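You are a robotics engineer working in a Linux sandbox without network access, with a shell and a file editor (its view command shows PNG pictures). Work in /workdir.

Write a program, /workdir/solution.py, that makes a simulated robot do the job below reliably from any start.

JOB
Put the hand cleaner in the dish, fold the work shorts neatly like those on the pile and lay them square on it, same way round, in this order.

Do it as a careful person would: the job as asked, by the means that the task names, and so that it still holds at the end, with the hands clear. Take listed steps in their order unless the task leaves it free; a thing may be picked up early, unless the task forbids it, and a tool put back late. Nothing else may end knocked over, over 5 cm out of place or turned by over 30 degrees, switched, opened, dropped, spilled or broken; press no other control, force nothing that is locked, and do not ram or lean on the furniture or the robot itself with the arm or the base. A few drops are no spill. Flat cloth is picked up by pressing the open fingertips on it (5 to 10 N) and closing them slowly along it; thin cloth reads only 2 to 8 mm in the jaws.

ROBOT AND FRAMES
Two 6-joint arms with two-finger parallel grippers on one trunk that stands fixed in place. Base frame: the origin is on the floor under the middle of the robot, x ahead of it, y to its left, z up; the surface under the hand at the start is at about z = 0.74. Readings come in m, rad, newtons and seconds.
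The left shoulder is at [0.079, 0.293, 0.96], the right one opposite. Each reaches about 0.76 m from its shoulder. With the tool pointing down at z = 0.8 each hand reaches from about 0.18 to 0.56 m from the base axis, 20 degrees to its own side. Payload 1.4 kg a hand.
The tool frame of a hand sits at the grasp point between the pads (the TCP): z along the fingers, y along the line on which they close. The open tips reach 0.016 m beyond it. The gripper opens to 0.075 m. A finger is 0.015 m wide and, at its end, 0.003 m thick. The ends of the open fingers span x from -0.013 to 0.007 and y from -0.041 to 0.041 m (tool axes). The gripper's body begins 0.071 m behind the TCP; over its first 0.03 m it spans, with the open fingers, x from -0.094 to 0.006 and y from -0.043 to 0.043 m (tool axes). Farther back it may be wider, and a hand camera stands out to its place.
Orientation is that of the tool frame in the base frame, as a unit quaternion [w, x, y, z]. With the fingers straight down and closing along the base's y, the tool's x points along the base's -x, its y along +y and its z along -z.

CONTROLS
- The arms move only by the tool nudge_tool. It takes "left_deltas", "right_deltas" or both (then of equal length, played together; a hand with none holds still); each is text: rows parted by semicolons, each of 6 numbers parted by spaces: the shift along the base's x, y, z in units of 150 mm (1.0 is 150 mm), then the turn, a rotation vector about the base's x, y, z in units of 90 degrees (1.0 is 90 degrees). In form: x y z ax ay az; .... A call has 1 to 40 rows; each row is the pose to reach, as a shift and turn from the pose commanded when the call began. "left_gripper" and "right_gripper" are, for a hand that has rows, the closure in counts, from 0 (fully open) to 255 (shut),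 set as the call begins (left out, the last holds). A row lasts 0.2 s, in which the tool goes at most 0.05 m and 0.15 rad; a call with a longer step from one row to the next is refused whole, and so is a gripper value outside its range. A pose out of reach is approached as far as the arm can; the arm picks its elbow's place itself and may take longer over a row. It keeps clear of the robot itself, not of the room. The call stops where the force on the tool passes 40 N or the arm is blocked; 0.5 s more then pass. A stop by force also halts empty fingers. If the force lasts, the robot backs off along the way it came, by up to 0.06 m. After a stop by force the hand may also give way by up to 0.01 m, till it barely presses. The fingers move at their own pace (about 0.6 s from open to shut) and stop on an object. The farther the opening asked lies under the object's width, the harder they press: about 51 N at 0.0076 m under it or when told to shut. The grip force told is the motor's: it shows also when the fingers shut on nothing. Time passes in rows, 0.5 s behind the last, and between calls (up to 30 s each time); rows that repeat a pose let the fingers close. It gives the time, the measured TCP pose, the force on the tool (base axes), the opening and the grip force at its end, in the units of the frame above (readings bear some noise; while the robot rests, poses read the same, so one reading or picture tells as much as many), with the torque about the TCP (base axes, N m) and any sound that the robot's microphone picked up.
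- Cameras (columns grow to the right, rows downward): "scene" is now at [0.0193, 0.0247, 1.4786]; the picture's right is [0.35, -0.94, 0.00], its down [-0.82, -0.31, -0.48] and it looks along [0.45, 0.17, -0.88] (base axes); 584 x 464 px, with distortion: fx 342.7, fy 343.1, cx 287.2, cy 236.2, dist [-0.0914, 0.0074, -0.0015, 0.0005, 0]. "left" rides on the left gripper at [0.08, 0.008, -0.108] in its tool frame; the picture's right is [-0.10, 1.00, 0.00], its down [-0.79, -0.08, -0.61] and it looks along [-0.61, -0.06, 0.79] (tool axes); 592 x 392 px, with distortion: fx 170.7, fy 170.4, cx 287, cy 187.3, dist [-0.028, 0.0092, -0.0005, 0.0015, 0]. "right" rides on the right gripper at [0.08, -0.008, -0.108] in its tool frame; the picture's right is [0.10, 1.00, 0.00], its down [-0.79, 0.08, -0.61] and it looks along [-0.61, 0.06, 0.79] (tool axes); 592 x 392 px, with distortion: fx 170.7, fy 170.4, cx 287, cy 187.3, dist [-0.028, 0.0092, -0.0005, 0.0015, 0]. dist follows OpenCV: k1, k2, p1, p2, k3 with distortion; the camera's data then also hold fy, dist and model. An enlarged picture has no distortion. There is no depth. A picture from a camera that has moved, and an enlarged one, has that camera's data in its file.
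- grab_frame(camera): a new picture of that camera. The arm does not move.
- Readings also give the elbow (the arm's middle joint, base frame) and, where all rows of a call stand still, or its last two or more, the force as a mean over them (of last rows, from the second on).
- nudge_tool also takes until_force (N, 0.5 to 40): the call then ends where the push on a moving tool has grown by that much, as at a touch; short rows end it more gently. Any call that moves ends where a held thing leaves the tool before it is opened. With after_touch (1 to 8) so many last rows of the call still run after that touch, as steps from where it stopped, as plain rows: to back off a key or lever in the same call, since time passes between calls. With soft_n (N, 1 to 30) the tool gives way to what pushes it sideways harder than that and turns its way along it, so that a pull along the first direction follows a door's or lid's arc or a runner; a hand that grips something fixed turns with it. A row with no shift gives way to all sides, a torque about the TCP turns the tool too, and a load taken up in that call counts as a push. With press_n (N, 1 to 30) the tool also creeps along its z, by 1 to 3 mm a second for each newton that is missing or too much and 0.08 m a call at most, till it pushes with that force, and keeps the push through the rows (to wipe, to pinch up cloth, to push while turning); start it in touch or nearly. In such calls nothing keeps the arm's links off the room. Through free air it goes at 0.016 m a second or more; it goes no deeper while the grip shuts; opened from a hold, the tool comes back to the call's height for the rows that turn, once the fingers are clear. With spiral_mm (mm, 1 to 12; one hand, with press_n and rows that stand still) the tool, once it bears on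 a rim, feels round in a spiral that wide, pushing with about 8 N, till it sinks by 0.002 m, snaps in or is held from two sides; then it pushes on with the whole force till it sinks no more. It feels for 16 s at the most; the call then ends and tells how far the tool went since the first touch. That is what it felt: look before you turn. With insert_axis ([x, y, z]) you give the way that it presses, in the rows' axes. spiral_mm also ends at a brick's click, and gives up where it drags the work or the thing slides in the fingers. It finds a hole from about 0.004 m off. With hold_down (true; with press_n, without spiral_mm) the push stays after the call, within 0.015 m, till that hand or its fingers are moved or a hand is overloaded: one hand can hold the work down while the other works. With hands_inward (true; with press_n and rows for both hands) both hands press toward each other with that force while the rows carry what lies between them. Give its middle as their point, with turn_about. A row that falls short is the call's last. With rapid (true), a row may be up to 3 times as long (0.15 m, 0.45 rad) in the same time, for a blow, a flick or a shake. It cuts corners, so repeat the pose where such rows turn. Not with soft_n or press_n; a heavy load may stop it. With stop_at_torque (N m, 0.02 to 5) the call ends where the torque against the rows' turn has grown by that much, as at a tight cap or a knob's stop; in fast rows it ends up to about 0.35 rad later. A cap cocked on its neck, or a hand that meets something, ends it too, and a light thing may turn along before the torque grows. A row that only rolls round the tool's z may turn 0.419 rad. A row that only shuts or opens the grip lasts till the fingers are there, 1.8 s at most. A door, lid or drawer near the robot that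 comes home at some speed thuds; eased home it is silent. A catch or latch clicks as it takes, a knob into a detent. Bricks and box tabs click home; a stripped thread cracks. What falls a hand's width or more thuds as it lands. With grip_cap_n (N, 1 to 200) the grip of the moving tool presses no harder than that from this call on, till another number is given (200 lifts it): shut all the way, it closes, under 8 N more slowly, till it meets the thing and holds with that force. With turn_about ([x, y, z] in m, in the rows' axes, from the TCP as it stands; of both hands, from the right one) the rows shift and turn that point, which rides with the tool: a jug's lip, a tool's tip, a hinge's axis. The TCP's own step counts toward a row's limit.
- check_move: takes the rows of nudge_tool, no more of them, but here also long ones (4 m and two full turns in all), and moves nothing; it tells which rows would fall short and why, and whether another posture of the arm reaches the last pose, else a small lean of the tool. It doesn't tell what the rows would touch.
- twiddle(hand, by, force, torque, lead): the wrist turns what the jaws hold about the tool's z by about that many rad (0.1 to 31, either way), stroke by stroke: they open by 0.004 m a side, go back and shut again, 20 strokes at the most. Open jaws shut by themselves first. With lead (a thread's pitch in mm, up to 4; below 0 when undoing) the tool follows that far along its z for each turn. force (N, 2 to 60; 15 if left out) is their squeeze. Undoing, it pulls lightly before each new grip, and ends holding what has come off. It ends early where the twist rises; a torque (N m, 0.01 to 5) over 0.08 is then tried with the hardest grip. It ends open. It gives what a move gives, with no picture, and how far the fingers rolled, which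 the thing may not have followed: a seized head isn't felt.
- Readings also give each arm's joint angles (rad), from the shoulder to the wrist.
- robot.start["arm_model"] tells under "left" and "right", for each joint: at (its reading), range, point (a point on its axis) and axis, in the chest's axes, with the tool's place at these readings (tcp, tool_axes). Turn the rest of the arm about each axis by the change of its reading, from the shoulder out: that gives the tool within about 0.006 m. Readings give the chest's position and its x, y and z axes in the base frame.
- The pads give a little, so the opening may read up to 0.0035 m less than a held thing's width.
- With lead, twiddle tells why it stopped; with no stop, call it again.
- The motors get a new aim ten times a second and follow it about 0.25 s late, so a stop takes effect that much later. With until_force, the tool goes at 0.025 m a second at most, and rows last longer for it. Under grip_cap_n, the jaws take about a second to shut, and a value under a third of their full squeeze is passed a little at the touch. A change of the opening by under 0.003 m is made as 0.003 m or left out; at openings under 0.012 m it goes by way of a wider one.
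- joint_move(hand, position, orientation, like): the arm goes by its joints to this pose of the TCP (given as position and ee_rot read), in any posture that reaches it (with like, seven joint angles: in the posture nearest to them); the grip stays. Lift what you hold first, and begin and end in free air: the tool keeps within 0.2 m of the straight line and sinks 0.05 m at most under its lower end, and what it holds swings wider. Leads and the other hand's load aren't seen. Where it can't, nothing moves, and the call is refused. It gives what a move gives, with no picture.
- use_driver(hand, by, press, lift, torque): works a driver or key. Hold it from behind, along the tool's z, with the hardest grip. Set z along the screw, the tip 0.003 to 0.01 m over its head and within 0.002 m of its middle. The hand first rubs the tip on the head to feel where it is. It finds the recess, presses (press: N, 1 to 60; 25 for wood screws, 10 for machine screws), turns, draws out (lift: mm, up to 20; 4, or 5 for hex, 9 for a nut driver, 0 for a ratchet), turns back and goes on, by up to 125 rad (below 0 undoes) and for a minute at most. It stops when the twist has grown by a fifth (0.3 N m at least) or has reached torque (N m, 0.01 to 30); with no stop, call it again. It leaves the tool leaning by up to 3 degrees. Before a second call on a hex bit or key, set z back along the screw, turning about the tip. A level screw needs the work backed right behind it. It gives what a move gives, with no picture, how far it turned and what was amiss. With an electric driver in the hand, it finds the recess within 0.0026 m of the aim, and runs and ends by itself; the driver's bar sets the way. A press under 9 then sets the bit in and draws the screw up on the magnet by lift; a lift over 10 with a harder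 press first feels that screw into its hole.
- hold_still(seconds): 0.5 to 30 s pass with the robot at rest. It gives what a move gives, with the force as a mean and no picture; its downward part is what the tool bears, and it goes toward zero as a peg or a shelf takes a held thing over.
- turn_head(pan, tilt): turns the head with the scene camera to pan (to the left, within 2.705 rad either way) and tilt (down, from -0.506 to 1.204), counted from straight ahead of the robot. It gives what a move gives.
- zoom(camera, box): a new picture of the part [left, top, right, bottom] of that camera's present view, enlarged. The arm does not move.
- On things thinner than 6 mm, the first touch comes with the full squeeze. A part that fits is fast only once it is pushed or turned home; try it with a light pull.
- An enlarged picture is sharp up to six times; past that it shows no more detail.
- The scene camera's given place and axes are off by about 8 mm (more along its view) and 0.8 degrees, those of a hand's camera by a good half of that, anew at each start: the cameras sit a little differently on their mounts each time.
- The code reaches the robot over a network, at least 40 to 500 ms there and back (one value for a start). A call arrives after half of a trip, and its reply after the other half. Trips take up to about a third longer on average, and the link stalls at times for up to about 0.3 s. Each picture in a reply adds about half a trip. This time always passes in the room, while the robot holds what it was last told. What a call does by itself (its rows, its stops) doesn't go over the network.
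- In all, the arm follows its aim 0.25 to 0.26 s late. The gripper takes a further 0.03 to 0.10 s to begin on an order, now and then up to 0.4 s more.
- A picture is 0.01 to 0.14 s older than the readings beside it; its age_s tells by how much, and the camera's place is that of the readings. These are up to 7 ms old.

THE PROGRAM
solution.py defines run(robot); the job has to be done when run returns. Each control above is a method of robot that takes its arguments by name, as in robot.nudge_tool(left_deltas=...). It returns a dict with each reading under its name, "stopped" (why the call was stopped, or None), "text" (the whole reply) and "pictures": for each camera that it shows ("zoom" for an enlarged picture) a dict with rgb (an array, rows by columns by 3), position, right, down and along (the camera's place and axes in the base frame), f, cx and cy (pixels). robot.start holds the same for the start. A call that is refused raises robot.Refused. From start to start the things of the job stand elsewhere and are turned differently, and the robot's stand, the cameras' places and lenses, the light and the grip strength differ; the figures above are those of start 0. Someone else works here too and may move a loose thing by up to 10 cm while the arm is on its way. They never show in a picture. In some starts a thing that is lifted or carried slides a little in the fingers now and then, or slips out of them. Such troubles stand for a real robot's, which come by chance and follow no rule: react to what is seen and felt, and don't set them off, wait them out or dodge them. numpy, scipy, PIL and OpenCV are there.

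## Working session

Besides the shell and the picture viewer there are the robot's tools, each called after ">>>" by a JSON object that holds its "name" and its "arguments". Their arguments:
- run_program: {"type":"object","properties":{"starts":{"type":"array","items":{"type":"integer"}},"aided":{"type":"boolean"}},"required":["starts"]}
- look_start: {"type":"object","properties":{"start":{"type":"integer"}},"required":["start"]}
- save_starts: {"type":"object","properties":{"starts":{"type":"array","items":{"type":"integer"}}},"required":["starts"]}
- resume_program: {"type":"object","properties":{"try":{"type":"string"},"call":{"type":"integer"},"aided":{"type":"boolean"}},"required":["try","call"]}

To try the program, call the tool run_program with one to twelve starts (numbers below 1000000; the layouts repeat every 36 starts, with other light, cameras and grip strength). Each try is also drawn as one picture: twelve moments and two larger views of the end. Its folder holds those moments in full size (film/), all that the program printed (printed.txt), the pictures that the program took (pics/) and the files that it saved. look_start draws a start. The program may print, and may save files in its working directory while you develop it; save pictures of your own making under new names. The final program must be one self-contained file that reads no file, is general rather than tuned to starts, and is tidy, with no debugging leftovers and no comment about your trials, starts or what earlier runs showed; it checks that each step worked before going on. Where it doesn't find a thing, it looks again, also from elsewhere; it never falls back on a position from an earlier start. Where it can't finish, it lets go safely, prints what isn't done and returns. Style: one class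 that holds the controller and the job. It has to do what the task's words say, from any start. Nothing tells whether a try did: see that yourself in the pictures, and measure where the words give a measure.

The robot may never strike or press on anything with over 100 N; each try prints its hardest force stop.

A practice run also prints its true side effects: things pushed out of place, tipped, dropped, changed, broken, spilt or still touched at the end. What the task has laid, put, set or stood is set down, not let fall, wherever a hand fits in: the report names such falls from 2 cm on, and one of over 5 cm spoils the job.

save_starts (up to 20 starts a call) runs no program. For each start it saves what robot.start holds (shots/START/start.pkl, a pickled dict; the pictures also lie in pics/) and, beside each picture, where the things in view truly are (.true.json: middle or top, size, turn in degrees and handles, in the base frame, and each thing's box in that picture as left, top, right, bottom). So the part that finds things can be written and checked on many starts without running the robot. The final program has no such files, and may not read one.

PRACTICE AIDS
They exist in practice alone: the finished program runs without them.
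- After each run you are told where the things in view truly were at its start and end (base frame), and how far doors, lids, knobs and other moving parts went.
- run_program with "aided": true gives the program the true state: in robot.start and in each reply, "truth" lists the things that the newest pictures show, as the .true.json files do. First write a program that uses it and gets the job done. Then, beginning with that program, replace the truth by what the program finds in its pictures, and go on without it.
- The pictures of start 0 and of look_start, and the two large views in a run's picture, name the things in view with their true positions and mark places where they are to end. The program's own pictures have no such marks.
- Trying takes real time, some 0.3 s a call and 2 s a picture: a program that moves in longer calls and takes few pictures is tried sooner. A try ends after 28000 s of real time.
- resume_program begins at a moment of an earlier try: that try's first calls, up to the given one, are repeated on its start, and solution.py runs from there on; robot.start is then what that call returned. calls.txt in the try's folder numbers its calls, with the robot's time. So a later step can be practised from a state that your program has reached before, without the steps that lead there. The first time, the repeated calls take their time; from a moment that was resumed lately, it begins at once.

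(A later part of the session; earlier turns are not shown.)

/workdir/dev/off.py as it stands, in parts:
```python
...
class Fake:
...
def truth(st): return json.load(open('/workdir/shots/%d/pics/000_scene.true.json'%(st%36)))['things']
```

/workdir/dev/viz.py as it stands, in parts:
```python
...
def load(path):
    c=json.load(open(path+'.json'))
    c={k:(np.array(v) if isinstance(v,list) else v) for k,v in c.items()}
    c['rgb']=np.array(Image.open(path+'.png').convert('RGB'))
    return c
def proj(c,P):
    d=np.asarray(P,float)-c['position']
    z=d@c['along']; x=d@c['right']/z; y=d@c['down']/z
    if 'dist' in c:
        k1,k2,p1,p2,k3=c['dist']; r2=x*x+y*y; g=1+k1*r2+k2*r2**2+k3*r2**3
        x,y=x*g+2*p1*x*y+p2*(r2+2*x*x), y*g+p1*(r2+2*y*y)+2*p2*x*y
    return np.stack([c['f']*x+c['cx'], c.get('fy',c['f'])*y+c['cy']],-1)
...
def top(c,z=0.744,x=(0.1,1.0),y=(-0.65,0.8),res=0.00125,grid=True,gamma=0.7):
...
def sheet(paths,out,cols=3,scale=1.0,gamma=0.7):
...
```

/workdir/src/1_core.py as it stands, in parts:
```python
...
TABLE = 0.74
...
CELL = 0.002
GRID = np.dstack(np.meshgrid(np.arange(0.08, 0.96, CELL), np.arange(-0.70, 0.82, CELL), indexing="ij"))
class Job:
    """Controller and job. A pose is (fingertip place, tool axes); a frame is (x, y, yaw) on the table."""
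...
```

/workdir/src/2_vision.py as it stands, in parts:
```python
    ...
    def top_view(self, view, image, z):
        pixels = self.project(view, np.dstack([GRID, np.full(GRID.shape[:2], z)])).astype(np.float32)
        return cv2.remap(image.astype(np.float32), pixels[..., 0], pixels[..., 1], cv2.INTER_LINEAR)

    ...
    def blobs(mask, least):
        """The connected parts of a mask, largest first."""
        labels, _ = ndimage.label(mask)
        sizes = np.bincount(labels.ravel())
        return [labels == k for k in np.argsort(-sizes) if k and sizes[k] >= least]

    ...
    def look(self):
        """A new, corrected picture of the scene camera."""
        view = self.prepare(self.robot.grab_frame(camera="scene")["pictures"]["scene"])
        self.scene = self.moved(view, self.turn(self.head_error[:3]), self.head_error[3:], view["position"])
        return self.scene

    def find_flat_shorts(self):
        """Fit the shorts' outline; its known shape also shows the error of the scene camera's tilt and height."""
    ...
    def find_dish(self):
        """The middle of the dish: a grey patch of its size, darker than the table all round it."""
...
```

```bash
cd /workdir; cat src/3_cloth.py; cat dev/expbase.py; cat dev/build.sh; cat dev/e2.py; cat dev/z.py
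```

```text
    # ------------------------------------------------------------------- cloth

    def survey(self):
        """Find the flat shorts and the pile, turning the head further where they don't show whole."""
        self.park()
        for pan, tilt in ((0.08, 1.1), (0.28, 1.1), (-0.12, 1.1), (0.1, 0.9)):
            self.state = self.robot.turn_head(pan=pan, tilt=tilt)
            self.head_error = np.zeros(6)
            self.look()
            if self.find_flat_shorts() and self.find_pile():
                self.map_cloth(0)
                return True
        return False

    def find_halved_shorts(self):
        """Fit the lower half anew. Gives the line (slope, v at the hem) of the crease, which should be v = 0."""
        self.look()
        self.map_cloth(0.012)
        if self.shorts_mask.sum() < 0.08 / CELL ** 2:
            return None
        points = self.land(self.scene["position"], self.cloth_edges(self.scene), CLOTH_TOP)
        points = points[self.lookup(self.landmarks[0][0], points) < 0.008]
        points = points[self.local(self.shorts, points)[:, 1] < -0.14]
        frame = self.shorts
        for noise in (0.02, 0.002):
            frame = optimize.least_squares(
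                lambda x: np.arcsinh(self.off_polygon(OUTLINE, self.local(x, points)) / noise), frame,
                x_scale=[0.01, 0.01, 1], loss="cauchy").x
        self.shorts = frame
        u = np.arange(0.23, 0.44, 0.02)
        left = self.sides(frame, self.shorts_mask, u)[0]
        return np.polyfit(u, left + FOLD_ROLL, 1) if np.isfinite(left).all() else None

    def sides(self, frame, mask, u):
        """The v of a mask's left and right rim at each u of a frame, and nan where it has none."""
        v = np.arange(0.4, -0.45, -CELL)
        inside = self.lookup(mask.astype(float), np.array([self.spot(frame, each, v[:, None], 0) for each in u])) > 0.5
        rims = np.array([v[inside.argmax(1)], v[::-1][inside[:, ::-1].argmax(1)]])
        return np.where(inside.any(1), rims, np.nan)

    def hover(self, goals, opening):
        """Bring the open hands to just above these poses, correcting their way by their cameras."""
        def above(height):
            return {hand: (tip + height * UP, axes) for hand, (tip, axes) in goals.items()}

        self.move(above(0.06), opening=WIDE)
        found = [self.locate(hand) for hand in goals]
        self.move(above(0.016), 0.12, opening)
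        self.settle(above(0.014))
        return all(found)

    def pinch(self, goals, force):
        """Press the open fingertips on the cloth, close them along it and lift a little. Gives the openings."""
        press = dict(press_n=force, insert_axis=[0, 0, -1])
        self.move({hand: (tip - 0.0012 * force * UP, axes) for hand, (tip, axes) in goals.items()}, 0.04)
        self.stay(goals, 3, **press)
        self.stay(goals, 2, 0.0, grip_cap_n=200, **press)
        self.note("shut", goals)
        if min(self.state[hand + "_grip_force"] for hand in goals) < 25:
            self.stay(goals, 2, 0.0, grip_cap_n=45)
            self.note("again", goals)
        self.rise(goals, 0.03, 0.1)
        return [self.opening(hand) for hand in goals]

    def let_go(self, hands, aside=np.zeros(3)):
        """Open the fingers a little and draw them up out of the cloth."""
        self.stay(hands, 2, 0.03)
        self.move({hand: (self.pose(hand)[0] + 0.07 * UP + aside, self.pose(hand)[1]) for hand in hands}, 0.15)

    def flip_half(self, u=0.05, back=0.02, high=0.028):
        """Peel the left half over by its hem corner, low and in a bow towards the waist, so that this rolls along."""
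        yaw = self.shorts[2]
        width = self.half_width(u)
        grip = self.spot(self.shorts, u, width - 0.026, CLOTH_TOP), self.attitude(yaw)
        self.move({"left": [(np.array([0.38, 0.36, 1.0]), self.attitude(0, 25)), (grip[0] + [0.03, 0, 0.08], grip[1])]})
        for _ in range(4):
            self.hover({"left": grip}, 0.038)
            if self.pinch({"left": grip}, 8)[0] > HOLDS:
                break
        else:
            return False

        def carry(u, v, z, lean):
            place = self.spot(self.shorts, u, v, z)
            return place, self.attitude(yaw, np.interp(place[0], [0.2, 0.28], [-28, 0]), lean)

        bow = [carry(u + 0.1 * np.sin(angle), (width - 0.026) * np.cos(angle), TABLE + 0.017 + 0.075 * np.sin(angle),
                     min(30, 38 * angle)) for angle in np.radians([30, 45, 60, 90, 120, 140])]
        self.move({"left": bow}, 0.15)
        # Pinched in both plies, the hem unrolls beyond the fingers when let go; in one ply it trails them.
        end = width - (0.04 if self.opening("left") > 0.0021 else 0.012)
        self.move({"left": [carry(u + 0.015, -end, TABLE + max(high, 0.04), 30), carry(u - back, -end, TABLE + high, 30)]}, 0.1)
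        if high > 0.03:
            self.move({"left": carry(u - back, -end, TABLE + 0.028, 30)}, 0.1)
        self.note("laid", ["left"])
        held = self.opening("left") > HOLDS
        self.let_go(["left"], np.array([0.02, -0.02, 0]))
        self.park()
        return held

    def reaching(self, hand, place):
        """A pose at a place, with the hand pointing away from its base and pitched as the distance asks."""
        heading, distance = self.bearing(hand, place)
        return place, self.attitude(heading, np.interp(distance, [0.46, 0.57, 0.66], [0, 24, 45]))

    def even_halves(self, crease, u=0.28, back=1.0, lift=0.012):
        """Take the upper half by its side seam and draw it to where it lies on the lower one."""
        offset = np.polyval(crease, u)
        v = 2 * offset - self.half_width(u) + 0.035
        grip = self.reaching("left", self.spot(self.shorts, u + 2 * crease[0] * -v, v, CLOTH_TOP + 0.008))
        goal = grip[0] - back * 2 * crease[0] * -v * self.along(self.shorts[2]) - 2 * offset * self.along(self.shorts[2] + 90)
        self.hover({"left": grip}, 0.036)
        if self.pinch({"left": grip}, 8)[0] > HOLDS:
            self.note("lift", ["left"])
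            self.move({"left": (goal + lift * UP, grip[1])}, 0.08)
            self.settle({"left": (goal + lift * UP, grip[1])}, 0.005)
            self.note("pulled", ["left"])
        self.let_go(["left"])
        self.park()


import pickle as _pk, time as _tm
class Dev(Job):
    def __init__(s, robot, load=None):
        if load:
            s.__dict__.update(_pk.load(open(load,'rb'))); s.robot=robot; s.state=robot.start
        else:
            Job.__init__(s, robot)
    def save(s,name):
        _pk.dump({k:v for k,v in s.__dict__.items() if k not in ('robot','state')},open(name+'.pkl','wb'))
        print('saved',name,'t%.1f'%s.state['time_s'])
    def send(s,*a,**k):
        Job.send(s,*a,**k)
        for l in s.state['text'].split('\n'):
            if not l.startswith(('time_s','left_','right_','chest','head pan','left joints','right joints','hardest press','stops so far')): print('   !',l[:170])
    def note(s,tag,hands=HANDS):
        L=s.state; o=[]
        for h in hands:
            t,a=s.pose(h); uv=s.local(s.shorts,t) if s.shorts is not None else t[:2]
            o.append('%s uv%s z%d ax%s F%s op%.1f g%.0f'%(h[0],(uv*1000).round().astype(int),t[2]*1000,a[:,2].round(2),np.round(L[h+'_ft_force']).astype(int),L[h+'_opening']*1000,L[h+'_grip_force']))
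        print('%-6s t%.0f '%(tag,L['time_s'])+' | '.join(o))
    def locate(s,hand,view=None):
        s.fit_report=None; ok=Job.locate(s,hand,view)
        if s.fit_report: x,f,n=s.fit_report; print('   locate',hand,ok,np.degrees(x[:3]).round(1),(x[3:]*1000).round().astype(int),'%.2f'%f,n,'shift',(s.shift[hand]*1000).round().astype(int))
        else: print('   locate',hand,'no edges')
        return ok
    def cloth(s,r=None):
        r=r or s.robot.grab_frame(camera='scene')
        for t in r.get('truth',[]):
            if 'own_corners' in t:
                if not hasattr(s,'tf'):
                    C=np.array(t['own_corners'])[:,:2]; h=(C[0]+C[1])/2; w=(C[2]+C[3])/2; s.tf=np.r_[h,np.degrees(np.arctan2(*(w-h)[::-1]))]
                    continue
                P=np.array(t['own_corners']+[t['neck']]); print('   cloth',(np.c_[s.local(s.tf,P),P[:,2]-0.74]*1000).round().astype(int).tolist(),t['top_z'],t['lies_open'])
    def key(s,starts):
        for k,i in enumerate(starts):
            if np.allclose(_pk.load(open('/workdir/shots/%d/start.pkl'%(i%36),'rb'))['left_position'],s.robot.start['left_position'],atol=2e-3): return k
    def zoom(s,frame=None,u=0.24,v=-0.15,r=0.34):
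        c=s.spot(s.shorts if frame is None else frame,u,v,0.75); p=s.project(s.scene,c+r*np.array([[0.8,1,0],[0.8,-1,0],[-0.8,1,0],[-0.8,-1,0]]))
        lo,hi=np.maximum(p.min(0),0),np.minimum(p.max(0),[583,463])
        return s.robot.zoom(camera='scene',box=[int(lo[0]),int(lo[1]),int(hi[0]),int(hi[1])])
#!/bin/bash
cd /workdir; cat src/[1-8]_*.py dev/expbase.py dev/$1.py > solution.py; python -m py_compile solution.py && echo built
def run(robot):
    s=Dev(robot); s.cloth(robot.start)
    V=[(0.055,0.02,0.028),(0.055,0.02,0.08),(0.05,0.025,0.08),(0.05,0.025,0.028),(0.05,0.04,0.028),(0.05,0.04,0.08)][s.key([7,31,17,4,34,25])]
    print('variant',V, s.survey()); s.flip_half(*V)
    c=s.find_halved_shorts(); print('crease',(np.polyval(c,[0,0.2,0.48])*1000).round(),s.shorts.round(3)); s.cloth(s.zoom())
    s.save('f0')
import sys,glob,os; sys.path.insert(0,'/workdir/dev')
from viz import *
ds=sorted(glob.glob('/workdir/runs/%s*'%sys.argv[1]),key=os.path.getmtime); pat=sys.argv[2]; sel=sys.argv[3]
ps=[]
for d in ds: ps+=eval('sorted(glob.glob(d+"/pics/*%s.png"))[%s]'%(pat,sel))
print([p[14:].replace('/pics','') for p in ps])
sheet(ps,'/workdir/pics/a.png',int(sys.argv[4]),float(sys.argv[5]))
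```

```bash
cd /workdir; ls runs | tail -60; cat dev/off.py; cat dev/t1.py; cat dev/viz.py; cat dev/s.py; ls runs/025*; ls shots
```

```text
014_start2
015_start8
016_start2
016_start3
016_start6
016_start8
017_start0
017_start13
017_start15
017_start17
017_start20
017_start25
017_start28
017_start31
017_start34
017_start35
017_start5
017_start7
018_start2
018_start3
019_start2
019_start3
019_start6
019_start8
020_start0
020_start2
020_start3
020_start5
020_start6
020_start8
021_start17
021_start25
021_start31
021_start34
021_start4
021_start7
022_start17
022_start25
022_start31
022_start34
022_start4
022_start7
023_start17
023_start25
023_start31
023_start34
023_start4
023_start7
024_start17
024_start25
024_start31
024_start34
024_start4
024_start7
025_start17
025_start25
025_start31
025_start34
025_start4
025_start7
import sys,glob,json,pickle,time; sys.path.insert(0,'/workdir/dev')
from viz import load,sheet,Image
exec(''.join(open(p).read() for p in sorted(glob.glob('/workdir/src/[1-9]_*.py'))))
class Fake:
    def __init__(s,st): s.start=pickle.load(open('/workdir/shots/%d/start.pkl'%(st%36),'rb')); s.pic=None
    def grab_frame(s,camera): return {'pictures':{camera:s.pic}}
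def truth(st): return json.load(open('/workdir/shots/%d/pics/000_scene.true.json'%(st%36)))['things']
from off import *
for d in sorted(glob.glob('/workdir/runs/017*')):
    st=int(d.split('start')[1]); r=Fake(st); j=Job(r); r.pic=load(sorted(glob.glob(d+'/pics/*scene.png'))[-1][:-4]); T=truth(st)
    t0=time.time(); j.look(); ok=j.find_flat_shorts(),j.find_pile(); dish=j.find_dish(); jar=j.find_jar(j.scene,PILE_TOP,1e-4); j.map_cloth(0); t1=time.time()
    C=np.array([t for t in T if 'neck' in t][0]['own_corners'])[:,:2]; h=(C[0]+C[1])/2; w=(C[2]+C[3])/2; tf=np.r_[h,np.degrees(np.arctan2(*(w-h)[::-1]))]
    tr=lambda p:j.spot(tf,*j.local(j.shorts,np.array(p)),0)[:2]
    pl=max([t for t in T if t['name'].startswith('folded')],key=lambda t:t['centre'][2]); dt=[t for t in T if t['name']=='dish']; p=dt[0].get('top',dt[0].get('centre')) if dt else [0.623,-0.23]
    m=lambda v:(np.array(v)*1000).round().astype(int)
    s=''
    for hand in HANDS:
        r.pic=r.start['pictures'][hand]; o=j.locate(hand); x,f,n=j.fit_report; s+=' | %s %s %s %.2f'%(o,np.degrees(x[:3]).round(1),m(x[3:]+np.r_[tr(j.read_pose(hand)[0][:2])-j.read_pose(hand)[0][:2],0]),f)
    print(st,ok,'%.1fs'%(t1-t0),'map',m(j.shorts[:2]-h),round(j.shorts[2]-tf[2],1),'jar',m(tr(jar)-T[0]['centre'][:2]),'dish',None if dish is None else m(tr(dish)-p[:2]),'pile',m(tr(j.spot(j.pile,0.139,-0.158,0))-pl['centre'][:2]),round(j.pile[2]-j.shorts[2]+tf[2]-pl['yaw']-90,1),s,'%.1fs'%(time.time()-t1))
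import numpy as np, cv2, json
from PIL import Image
def load(path):
    c=json.load(open(path+'.json'))
    c={k:(np.array(v) if isinstance(v,list) else v) for k,v in c.items()}
    c['rgb']=np.array(Image.open(path+'.png').convert('RGB'))
    return c
def proj(c,P):
    d=np.asarray(P,float)-c['position']
    z=d@c['along']; x=d@c['right']/z; y=d@c['down']/z
    if 'dist' in c:
        k1,k2,p1,p2,k3=c['dist']; r2=x*x+y*y; g=1+k1*r2+k2*r2**2+k3*r2**3
        x,y=x*g+2*p1*x*y+p2*(r2+2*x*x), y*g+p1*(r2+2*y*y)+2*p2*x*y
    return np.stack([c['f']*x+c['cx'], c.get('fy',c['f'])*y+c['cy']],-1)
def ray(c,uv):
    uv=np.asarray(uv,float).reshape(-1,1,2)
    K=np.array([[c['f'],0,c['cx']],[0,c.get('fy',c['f']),c['cy']],[0,0,1]])
    n=cv2.undistortPoints(uv,K,np.array(c.get('dist',np.zeros(5)),float)).reshape(-1,2)
    return n[:,:1]*c['right']+n[:,1:]*c['down']+c['along']
def back(c,uv,z):
    r=ray(c,uv); return c['position']+r*((z-c['position'][2])/r[:,2:])
def top(c,z=0.744,x=(0.1,1.0),y=(-0.65,0.8),res=0.00125,grid=True,gamma=0.7):
    X,Y=np.meshgrid(np.arange(x[1],x[0],-res),np.arange(y[1],y[0],-res),indexing='ij')
    uv=proj(c,np.stack([X,Y,np.full_like(X,z)],-1)).astype(np.float32)
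    im=cv2.remap(c['rgb'],uv[...,0],uv[...,1],cv2.INTER_LINEAR)
    im=(255*(im/255.)**gamma).astype(np.uint8)
    if grid:
        for gx in np.arange(np.ceil(x[0]*10),x[1]*10)/10:
            r=int(round((x[1]-gx)/res)); im[min(r,len(im)-1),::4]=(255,0,0); cv2.putText(im,'%.1f'%gx,(2,r-2),0,0.4,(255,255,0))
        for gy in np.arange(np.ceil(y[0]*10),y[1]*10)/10:
            r=int(round((y[1]-gy)/res)); im[::4,min(r,im.shape[1]-1)]=(255,0,0); cv2.putText(im,'%.1f'%gy,(r+2,12),0,0.4,(255,255,0))
    return im
def sheet(paths,out,cols=3,scale=1.0,gamma=0.7):
    ims=[(255*(np.array(Image.open(p).convert('RGB'))/255.)**gamma).astype(np.uint8) if isinstance(p,str) else p for p in paths]
    ims=[cv2.resize(i,None,fx=scale,fy=scale,interpolation=cv2.INTER_AREA) for i in ims]
    h=max(i.shape[0] for i in ims); w=max(i.shape[1] for i in ims)
    W=np.zeros((h*((len(ims)+cols-1)//cols),w*cols,3),np.uint8)
    for j,i in enumerate(ims):
        W[h*(j//cols):h*(j//cols)+i.shape[0],w*(j%cols):w*(j%cols)+i.shape[1]]=i
    Image.fromarray(W).save(out)
import sys,glob; sys.path.insert(0,'/workdir/dev')
from viz import *
d=sorted(glob.glob('/workdir/runs/%s*'%sys.argv[1]))[-1]
ps=[p for p in sorted(glob.glob(d+'/pics/*.png')) if '/000_' not in p]
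sel=sys.argv[2] if len(sys.argv)>2 else ':'
ps=eval('ps[%s]'%sel) if ':' in sel else [ps[int(i)] for i in sel.split(',')]
print([p.split('/')[-1] for p in ps])
sheet(ps,'/workdir/pics/%s.png'%(sys.argv[5] if len(sys.argv)>5 else 'a'),int(sys.argv[3]) if len(sys.argv)>3 else 3,float(sys.argv[4]) if len(sys.argv)>4 else 0.7)
runs/025_start17:
calls.txt
f0.pkl
film
film.png
pics
printed.txt
solution.py

runs/025_start25:
calls.txt
f0.pkl
film
film.png
pics
printed.txt
solution.py

runs/025_start31:
calls.txt
f0.pkl
film
film.png
pics
printed.txt
solution.py

runs/025_start34:
calls.txt
f0.pkl
film
film.png
pics
printed.txt
solution.py

runs/025_start4:
calls.txt
f0.pkl
film
film.png
pics
printed.txt
solution.py

runs/025_start7:
calls.txt
f0.pkl
film
film.png
pics
printed.txt
solution.py
0
1
10
11
12
13
14
15
16
17
18
19
2
20
21
22
23
24
25
26
27
28
29
3
30
31
32
33
34
35
4
5
6
7
8
9
```

View /workdir/start0/pics/000_scene.png

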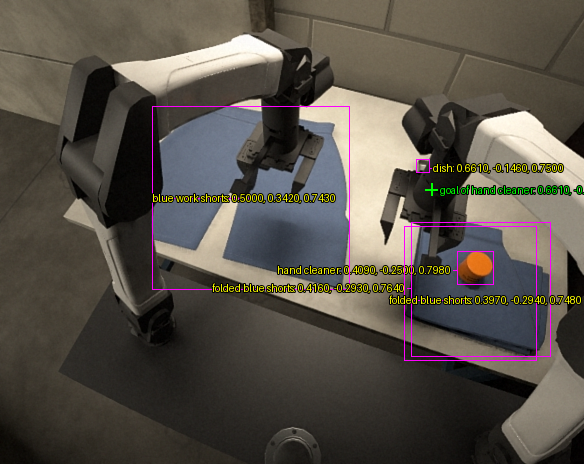

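```bash
cd /workdir; ls runs | head -20; grep -n "def run" runs/014_start2/solution.py; sed -n '/^def run/,$p' runs/014_start2/solution.py; cat runs/014_start2/printed.txt | head -80
```

```text
002_start1
004_start0
005_start0
006_start0
006_start2
006_start7
007_start7
008_start2
009_start2
010_start2
011_start2
011_start3
011_start6
011_start8
012_start2
013_start2
014_start2
015_start8
016_start2
016_start3
176:def run(robot):
def run(robot):
    b=B(robot); st=2
    b.cloth=truth(st,'blue work shorts')[0]; P,a=b.frame()
    jar=np.array(truth(st,'hand cleaner')[0]['centre']); dish=np.array(truth(st,'dish')[0]['top'])
    pl=max(truth(st,'folded blue shorts'),key=lambda t:t['centre'][2]); pa=pl['yaw']+90; E,N=unit(pa),unit(pa+90)
    Q=lambda u,v,z: np.r_[pl['centre'][:2],z]+(u-0.139)*E+(v+0.158)*N
    R=att(0,48); g=jar+0.008*UP+0.016*R[:,2]
    sgo(b,grip=0.075,right=[([0.36,-0.32,1.0],att(0,45)),(g-0.07*R[:,2]+0.02*UP,R)]); b.snap('right')
    b.go(speed=0.02,right=(g,R)); b.show('at',['right']); b.snap('right')
    b.still(['right'],5,grip=0); b.show('grip',['right'])
    R2=att(azim('right',dish),48); d=dish+0.034*UP+0.016*R2[:,2]
    sgo(b,right=[(g+0.06*UP,R),(d+0.07*UP,R2)]); b.snap('right'); b.show('over',['right'])
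    sgo(b,speed=0.015,right=(d+0.002*UP,R2)); b.show('down',['right']); b.snap('right')
    b.still(['right'],3,grip=0.075)
    sgo(b,right=[(d-0.06*R2[:,2]+0.04*UP,R2),([0.45,-0.15,0.92],att(-30,10))])
    L=(P(0.21,-0.04),att(-87)); Rr=(P(0.21,-0.255),att(-75))
    sgo(b,speed=0.047,rspeed=0.145,left=[([0.35,0.35,0.95],att(-30,10)),(L[0]+0.1*UP,L[1])],right=[([0.45,-0.1,0.9],att(-60)),(Rr[0]+0.1*UP,Rr[1])])
    b.hover(left=L,right=Rr); b.snap('left'); b.snap('right'); b.snap()
    b.press(12,left=L,right=Rr); b.shut(H,12); b.unload(H)
    tl,tr=b.tip('left'),b.tip('right')
    sgo(b,speed=0.03,left=[(np.r_[tl[:2],z],att(-90)) for z in (0.85,0.95,1.06)],right=[(np.r_[tr[:2],z],att(-80)) for z in (0.85,0.95,1.06)])
    b.show('hung'); b.snap(say=True); zoom(b,(200,100,500,340))
    w=np.linalg.norm(tl-tr)
    path=[(0.34,1.05),(0.27,1.0),(0.20,0.94),(0.13,0.87),(0.07,0.81),(0.03,0.782)]
    sgo(b,speed=0.03,left=[(Q(0.34,-0.04,1.07),att(-90,10))],right=[(Q(0.34,-0.04-w,1.07),att(-90))])
    b.show('over'); b.snap(say=True)
    sgo(b,speed=0.02,left=[(Q(u,-0.04,z),att(-90,15)) for u,z in path],right=[(Q(u,-0.04-w,z),att(-90)) for u,z in path])
    b.show('laid'); b.snap(say=True); b.snap('left'); b.snap('right')
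    b.still(H,2,grip=0.03)
    sgo(b,speed=0.02,**{h:(b.tip(h)+0.06*UP+[0.01,0,0],b.rot(h)) for h in H})
    sgo(b,speed=0.047,rspeed=0.145,left=[([0.35,-0.1,0.92],att(-70,10)),([0.38,0.2,1.0],att(-20,25))],right=[([0.36,-0.4,0.92],att(-60)),([0.38,-0.36,1.2],att(-10,70))])
    b.snap(say=True); zoom(b,(360,190,540,360))
at      t32 r [ 372 -302  788] z[ 0.73  0.   -0.68] F[-3  0  3] op75.0 g0
grip    t34 r [ 375 -302  790] z[ 0.74 -0.   -0.67] F[-3  0  1] op52.8 g60
over    t37 r [ 736 -164  846] z[ 0.74  0.14 -0.66] F[-10  -3   0] op52.8 g60
down    t39 r [ 731 -159  766] z[ 0.72  0.15 -0.68] F[ 0 -1  1] op52.8 g60
press   t52 l [444 198 742] z[-0.    0.01 -1.  ] F[-3  1 12] op74.8 g1 | r [458 -10 743] z[ 0.01  0.04 -1.  ] F[-9 -5  9] op74.6 g0
shut    t55 l [445 200 740] z[ 0.01  0.02 -1.  ] F[-4  0 14] op6.6 g51 | r [471   1 742] z[ 0.05  0.09 -0.99] F[-5 -3 14] op5.1 g38
hung    t59 l [ 436  194 1050] z[ 0.2  -0.09 -0.98] F[-4  1 -7] op6.6 g50 | r [ 450  -15 1036] z[ 0.2   0.14 -0.97] F[-6 -2 -8] op4.8 g37
   cloth [[377, 2, 873], [422, -39, 841], [470, 58, 789], [510, 78, 828], [483, 231, 804]] 1.081 0.11
   ! right hand out of reach, approached as far as the arm can: row 15 (row 15: the arm can't take that pose from this posture; short by 0.011 m and 0.0 rad)
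over    t63 l [ 572 -211 1035] z[ 0.57 -0.74 -0.37] F[ 7 -8 -3] op6.4 g48 | r [ 574 -410 1080] z[ 0.5  -0.1  -0.86] F[-1  2 -2] op4.8 g38
   cloth [[505, -400, 907], [563, -449, 885], [589, -351, 830], [620, -321, 866], [638, -226, 840]] 1.101 0.1
laid    t69 l [ 273 -232  835] z[ 0.12 -0.39 -0.91] F[-3 11 -1] op6.2 g48 | r [ 283 -441  787] z[ 0.04 -0.01 -1.  ] F[ 6 -1  1] op4.8 g37
   cloth [[365, -387, 773], [462, -440, 774], [526, -356, 778], [500, -339, 817], [511, -163, 782]] 0.865 0.28
   cloth [[365, -387, 773], [462, -440, 774], [527, -356, 777], [503, -339, 814], [511, -162, 779]] 0.821 0.31
```

View /workdir/runs/014_start2/film.png

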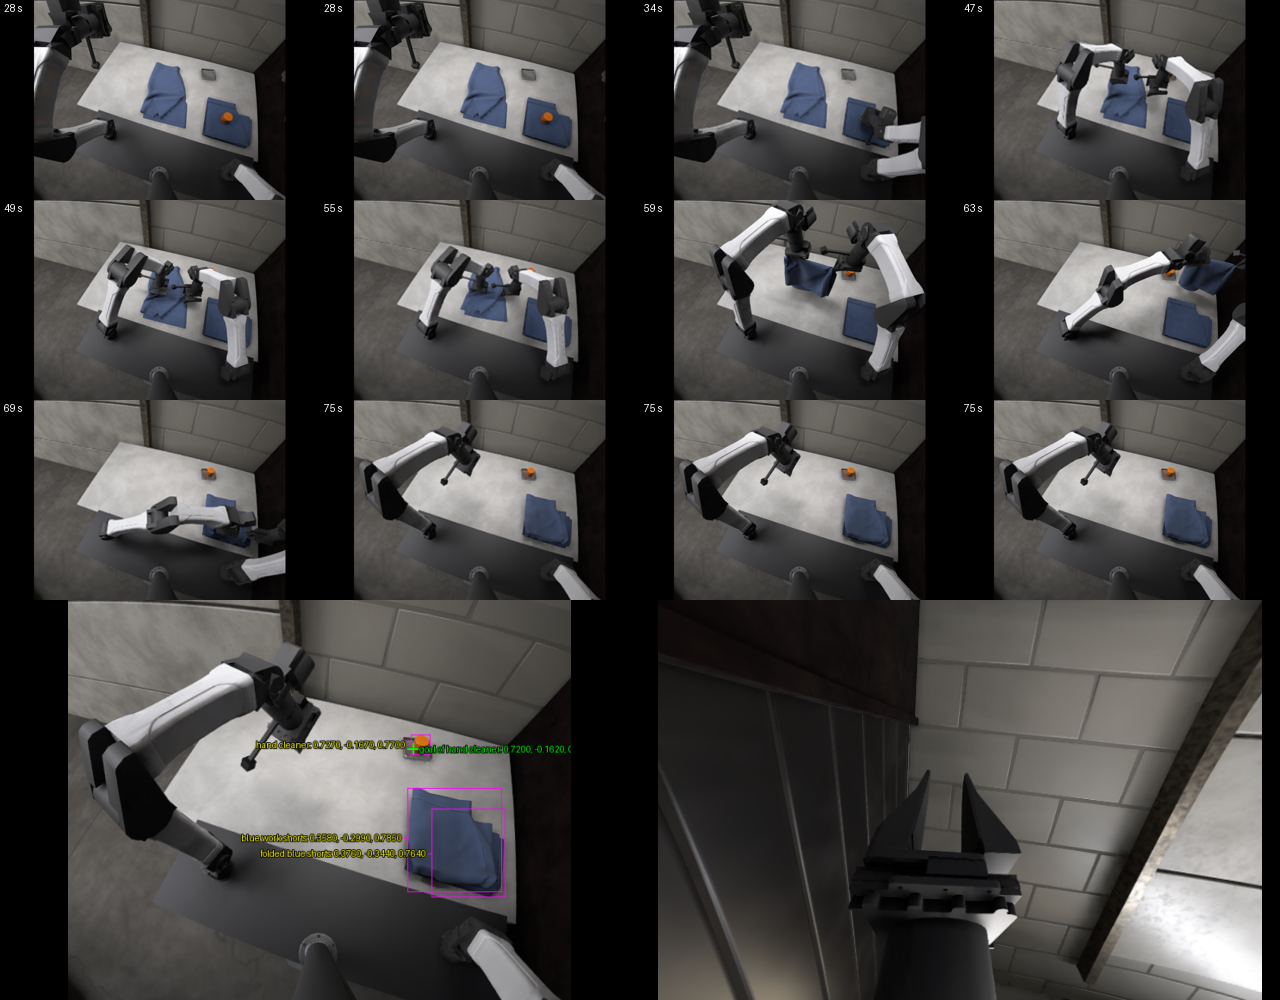

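```bash
cd /workdir; cat > dev/t4.py <<'E'
from off import *
from viz import top
ims=[]
for d in sorted(glob.glob('/workdir/runs/017*')):
    st=int(d.split('start')[1]); r=Fake(st); j=Job(r); r.pic=load(sorted(glob.glob(d+'/pics/*scene.png'))[-1][:-4]); T=truth(st)
    j.look(); j.find_flat_shorts(); dish=j.find_dish()
    dt=[t for t in T if t['name']=='dish']
    print(st,dish,dt[0] if dt else None)
    ims.append(top(j.scene,0.75,x=(0.4,0.95),y=(-0.55,0.1),res=0.002,grid=False))
sheet(ims,'/workdir/pics/a.png',4,1.0,1.0)
E
cd dev; python t4.py | cut -c1-260
```

```text
0 [ 0.66665065 -0.14537993  0.744     ] {'name': 'dish', 'top': [0.661, -0.146, 0.744], 'size': [0.098, 0.088], 'yaw': -82.0}
13 [ 0.59201813 -0.07214933  0.744     ] {'name': 'dish', 'top': [0.591, -0.059, 0.744], 'size': [0.098, 0.088], 'yaw': -109.0}
15 [ 0.59619588 -0.27069071  0.744     ] {'name': 'dish', 'top': [0.6, -0.253, 0.744], 'size': [0.098, 0.088], 'yaw': -65.0}
17 [ 0.64485282 -0.2203849   0.744     ] {'name': 'dish', 'top': [0.623, -0.23, 0.744], 'size': [0.098, 0.088], 'yaw': -93.0}
20 [ 0.61084908 -0.14147168  0.744     ] {'name': 'dish', 'top': [0.612, -0.126, 0.744], 'size': [0.098, 0.088], 'yaw': -100.0}
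25 [ 0.70685256 -0.12766486  0.744     ] {'name': 'dish', 'top': [0.719, -0.133, 0.744], 'size': [0.098, 0.088], 'yaw': -68.0}
28 [ 0.62466234 -0.35491303  0.744     ] {'name': 'dish', 'centre': [0.629, -0.354, 0.75], 'size': [0.11, 0.1, 0.02], 'yaw': -67.0, 'tilt': 0, 'foot_top_z': [0.74, 0.76], 'box': [426, 186, 461, 202]}
31 [ 0.63181722 -0.05928119  0.744     ] {'name': 'dish', 'top': [0.62, -0.064, 0.744], 'size': [0.098, 0.088], 'yaw': -123.0}
34 [ 0.66100001 -0.17299999  0.744     ] {'name': 'dish', 'top': [0.647, -0.164, 0.744], 'size': [0.098, 0.088], 'yaw': -91.0}
35 [ 0.76575279 -0.20240447  0.744     ] {'name': 'dish', 'top': [0.758, -0.185, 0.744], 'size': [0.098, 0.088], 'yaw': -57.0}
5 [ 0.57799989 -0.17200002  0.744     ] {'name': 'dish', 'top': [0.568, -0.177, 0.744], 'size': [0.098, 0.088], 'yaw': -89.0}
7 None {'name': 'dish', 'top': [0.625, -0.252, 0.744], 'size': [0.098, 0.088], 'yaw': -127.0}
```

View /workdir/pics/a.png

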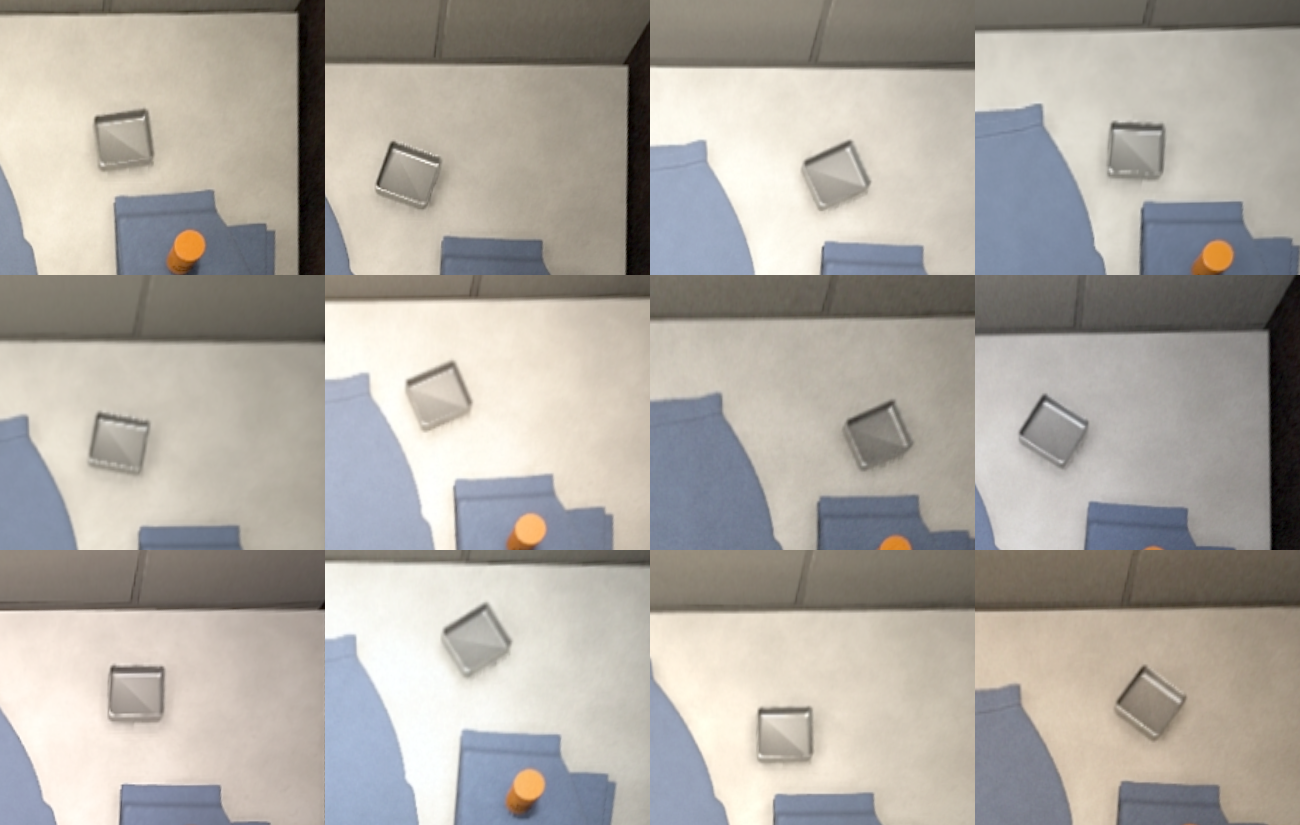

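```bash
cd /workdir; cat > dev/t4.py <<'E'
from off import *
from viz import top
d='/workdir/runs/017_start7'; st=7
r=Fake(st); j=Job(r); r.pic=load(sorted(glob.glob(d+'/pics/*scene.png'))[-1][:-4]); j.look(); j.find_flat_shorts()
light, tint = (j.top_view(j.scene, j.scene[key], TABLE + 0.01) for key in ("light", "tint"))
i,k=int((0.625-0.08)/CELL),int((-0.252+0.7)/CELL)
print(light[i-40:i+40:5,k-40:k+40:5].round().astype(int)); print((tint[i-40:i+40:8,k-40:k+40:8]).round(2))
coloured = ndimage.binary_dilation(tint > 0.15, iterations=3)
table = ndimage.grey_closing(ndimage.uniform_filter(light, 3), size=(int(0.16 / CELL),) * 2)
dark = ndimage.binary_closing(((light < 0.84 * table) | (tint < -0.5)) & ~coloured, iterations=2)
dark = ndimage.binary_opening(ndimage.binary_fill_holes(dark), iterations=3)
for part in j.blobs(dark, 0.006 / CELL ** 2):
    print(cv2.minAreaRect(GRID[part].astype(np.float32)), table[part].mean(), np.percentile(light, 90))
E
cd dev; python t4.py; cd ..; ls runs/014_start2/pics/*.png; python - <<'E'
import sys,glob; sys.path.insert(0,'/workdir/dev')
from viz import *
ps=sorted(glob.glob('/workdir/runs/014_start2/pics/*right.png'))[1:5]
print(ps); sheet(ps,'/workdir/pics/a.png',2,1.0)
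E
```

```text
[[147 149 150 151 154 161 161 163 164 166 168 167 167 168 166 168]
 [145 148 151 153 155 154 154 153 155 156 158 165 165 166 168 169]
 [145 145 150 151 148 146 142 142 143 149 151 157 161 161 170 172]
 [143 143 146 152 144 129 112  96  90 122 142 141 151 160 166 171]
 [143 146 145 143 133 113  86 105 133  97 107 132 140 150 161 173]
 [145 147 141 133 117  92  80  90  90 131 105  98 126 142 151 169]
 [147 146 136 120 105  81  91  94  90  87 126 128  98 124 144 155]
 [148 140 126 108  88  92  94  97  98  92  90 104 142 103 109 145]
 [142 133 120  96  87  96  98  98 101  95  92  90  94 136 116 109]
 [140 131 106  82  96  99  99 102 101  98  96  94  93  84 120 131]
 [139 135  83 118  96 102 100 103 104 100  99 102  95  92  80  82]
 [140 125  87 156 149 107 102 104 107 103 105 101  98  89  48 114]
 [140 139 133 102 135 166 117 106 109 106 109 105  98  63  87 153]
 [138 140 138 145 107 109 164 135 111 110 111 105  78  57 145 151]
 [142 141 138 136 143 127 104 155 156 118 112  91  44 127 149 154]
 [142 139 136 135 135 140 143 102 123 163 112  48 111 147 149 155]]
[[-0.02 -0.01 -0.01  0.   -0.01 -0.01 -0.01 -0.02 -0.01 -0.01]
 [ 0.   -0.   -0.01 -0.02 -0.    0.   -0.01 -0.01 -0.02 -0.02]
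 [ 0.   -0.01 -0.   -0.02 -0.04 -0.03 -0.   -0.01 -0.   -0.01]
 [ 0.01 -0.01 -0.02 -0.04  0.    0.01  0.01 -0.04 -0.02 -0.02]
 [-0.01 -0.02 -0.03 -0.02 -0.    0.01 -0.01  0.07 -0.04 -0.02]
 [-0.01 -0.03 -0.05  0.01  0.    0.01 -0.   -0.    0.06 -0.02]
 [-0.01 -0.02  0.02 -0.01 -0.01  0.    0.    0.01 -0.02  0.01]
 [-0.   -0.04  0.13  0.07 -0.   -0.   -0.01 -0.01  0.   -0.08]
 [-0.02  0.    0.04  0.07  0.1  -0.    0.    0.02 -0.09 -0.  ]
 [-0.01 -0.02 -0.01  0.03  0.02  0.12  0.02 -0.02  0.01  0.  ]]
((0.5189999938011169, -0.11799997091293335), (1.156000018119812, 0.8700000047683716), 90.0) 41.087925 166.41551
((0.13899999856948853, 0.3889999985694885), (0.49800002574920654, 0.11000000685453415), 90.0) 106.77504 166.41551
((0.15249204635620117, -0.3895268440246582), (0.12990343570709229, 0.33614954352378845), 14.4359769821167) 65.46097 166.41551
((0.3269999921321869, 0.7260000109672546), (0.17599999904632568, 0.22599999606609344), 90.0) 62.626896 166.41551
((0.6347679495811462, -0.2500273585319519), (0.1364043802022934, 0.12450722604990005), 51.709842681884766) 163.24152 166.41551
((0.8459999561309814, 0.534000039100647), (0.19600003957748413, 0.04000002145767212), 90.0) 104.65975 166.41551
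runs/014_start2/pics/027_scene.png
runs/014_start2/pics/029_right.png
runs/014_start2/pics/031_right.png
runs/014_start2/pics/035_right.png
runs/014_start2/pics/037_right.png
runs/014_start2/pics/045_left.png
runs/014_start2/pics/046_right.png
runs/014_start2/pics/047_scene.png
runs/014_start2/pics/054_scene.png
runs/014_start2/pics/055_zoom.png
runs/014_start2/pics/057_scene.png
runs/014_start2/pics/060_scene.png
runs/014_start2/pics/061_left.png
runs/014_start2/pics/062_right.png
runs/014_start2/pics/067_scene.png
runs/014_start2/pics/068_zoom.png
['/workdir/runs/014_start2/pics/031_right.png', '/workdir/runs/014_start2/pics/035_right.png', '/workdir/runs/014_start2/pics/037_right.png', '/workdir/runs/014_start2/pics/046_right.png']
```

View /workdir/pics/a.png

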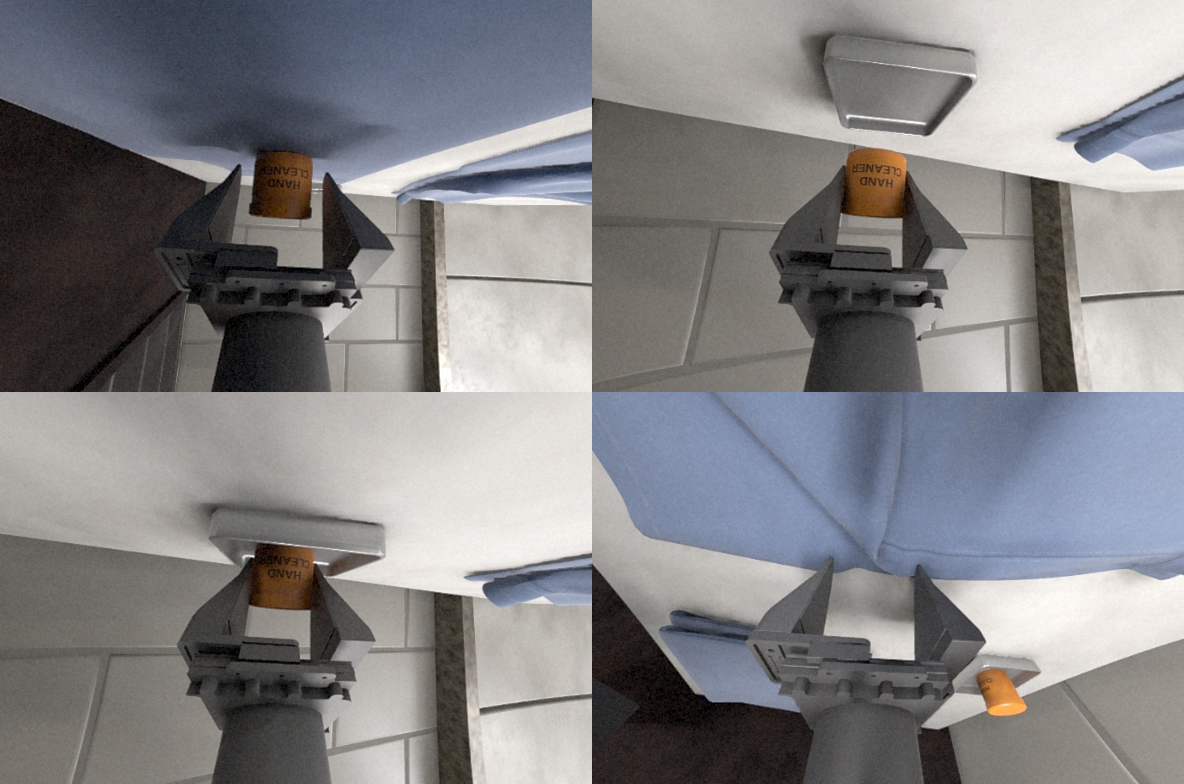

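```bash
cd /workdir; python - <<'E'
import sys,glob,json; sys.path.insert(0,'/workdir/dev')
from viz import *
T=json.load(open('/workdir/shots/2/pics/000_scene.true.json'))['things']
d=[t for t in T if t['name']=='dish'][0]; print(d, T[0])
ims=[]
for p in ['029_right','031_right','035_right','037_right']:
    c=load('runs/014_start2/pics/'+p); im=c['rgb'].copy(); print(c['position'],c['along'])
    a=np.radians(d['yaw']); R=np.array([[np.cos(a),-np.sin(a)],[np.sin(a),np.cos(a)]])
    for z in (0.74,0.76):
        P=np.c_[np.array([[1,1],[1,-1],[-1,-1],[-1,1]])*[0.055,0.05]@R.T+d['top'][:2],[z]*4]
        cv2.polylines(im,[proj(c,P).astype(np.int32)],True,(255,0,0))
    if p<'033':
      for z in (-0.026,0.026):
        P=np.array(T[0]['centre'])+np.array([[0.027*np.cos(t),0.027*np.sin(t),z] for t in np.linspace(0,6.28,20)])
        cv2.polylines(im,[proj(c,P).astype(np.int32)],True,(0,255,0))
    ims.append(im)
sheet(ims,'pics/a.png',2,1.0)
E
```

```text
{'name': 'dish', 'top': [0.72, -0.162, 0.744], 'size': [0.098, 0.088], 'yaw': -78.0} {'name': 'hand cleaner', 'centre': [0.371, -0.301, 0.798], 'size': [0.055, 0.055, 0.052], 'yaw': -89.0, 'tilt': 0, 'foot_top_z': [0.772, 0.824], 'box': [430, 276, 459, 298]}
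[ 0.1892 -0.3106  0.8978] [ 0.9941  0.0658 -0.0858]
[ 0.2263 -0.3096  0.8148] [ 0.9936  0.0605 -0.0952]
[ 0.5932 -0.199   0.8674] [ 0.9673  0.2443 -0.0692]
[ 0.5908 -0.1975  0.7912] [ 0.9598  0.2662 -0.0888]
```

View /workdir/pics/a.png

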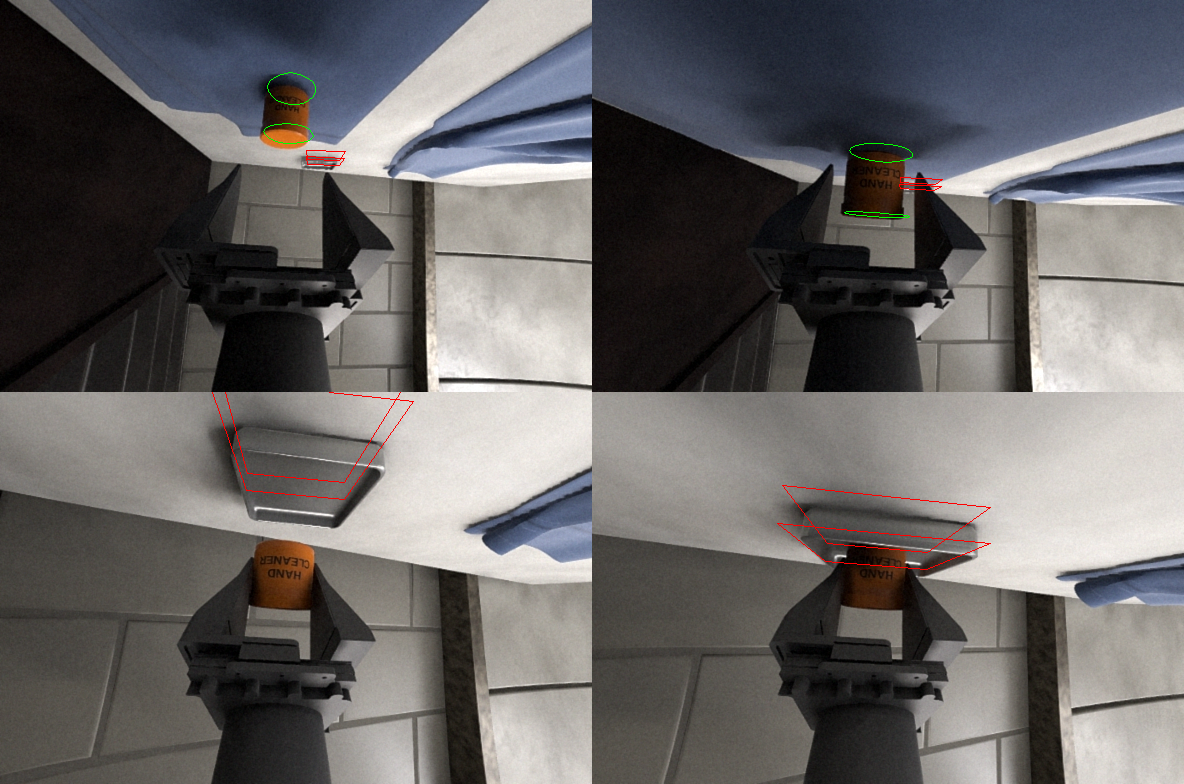

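```bash
cd /workdir; cat runs/014_start2/calls.txt | sed -n 28,40p | cut -c1-220; for p in 029 031 035 037; do python -c "
import json; c=json.load(open('runs/014_start2/pics/${p}_right.json')); print(c.get('age_s'), list(c))"; done; sed -n 1,100p runs/014_start2/solution.py | grep -n "def sgo" -A14; grep -n "def sgo" -A12 runs/014_start2/solution.py
```

```text
28 36.8 s grab_frame
29 38.6 s nudge_tool
30 38.7 s grab_frame
31 40.1 s nudge_tool
32 43.0 s nudge_tool
33 46.8 s nudge_tool
34 48.1 s nudge_tool
35 48.9 s nudge_tool
36 48.9 s grab_frame
37 49.0 s grab_frame
38 49.1 s grab_frame
39 50.5 s nudge_tool
40 51.9 s nudge_tool
0.03 ['position', 'right', 'down', 'along', 'f', 'cx', 'cy', 'fy', 'dist', 'model', 'age_s']
0.03 ['position', 'right', 'down', 'along', 'f', 'cx', 'cy', 'fy', 'dist', 'model', 'age_s']
0.032 ['position', 'right', 'down', 'along', 'f', 'cx', 'cy', 'fy', 'dist', 'model', 'age_s']
0.023 ['position', 'right', 'down', 'along', 'f', 'cx', 'cy', 'fy', 'dist', 'model', 'age_s']
169:def sgo(b,**kw):
170-    for h in H:
171-        if h in kw: kw[h]=softpath(b,h,kw[h] if isinstance(kw[h],list) else [kw[h]])
172-    return b.go(**kw)
173-def truth(start,name): 
174-    import json
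175-    return [t for t in json.load(open('/workdir/shots/%d/pics/000_scene.true.json'%start))['things'] if t['name']==name]
176-def run(robot):
177-    b=B(robot); st=2
178-    b.cloth=truth(st,'blue work shorts')[0]; P,a=b.frame()
179-    jar=np.array(truth(st,'hand cleaner')[0]['centre']); dish=np.array(truth(st,'dish')[0]['top'])
180-    pl=max(truth(st,'folded blue shorts'),key=lambda t:t['centre'][2]); pa=pl['yaw']+90; E,N=unit(pa),unit(pa+90)
181-    Q=lambda u,v,z: np.r_[pl['centre'][:2],z]+(u-0.139)*E+(v+0.158)*N
```

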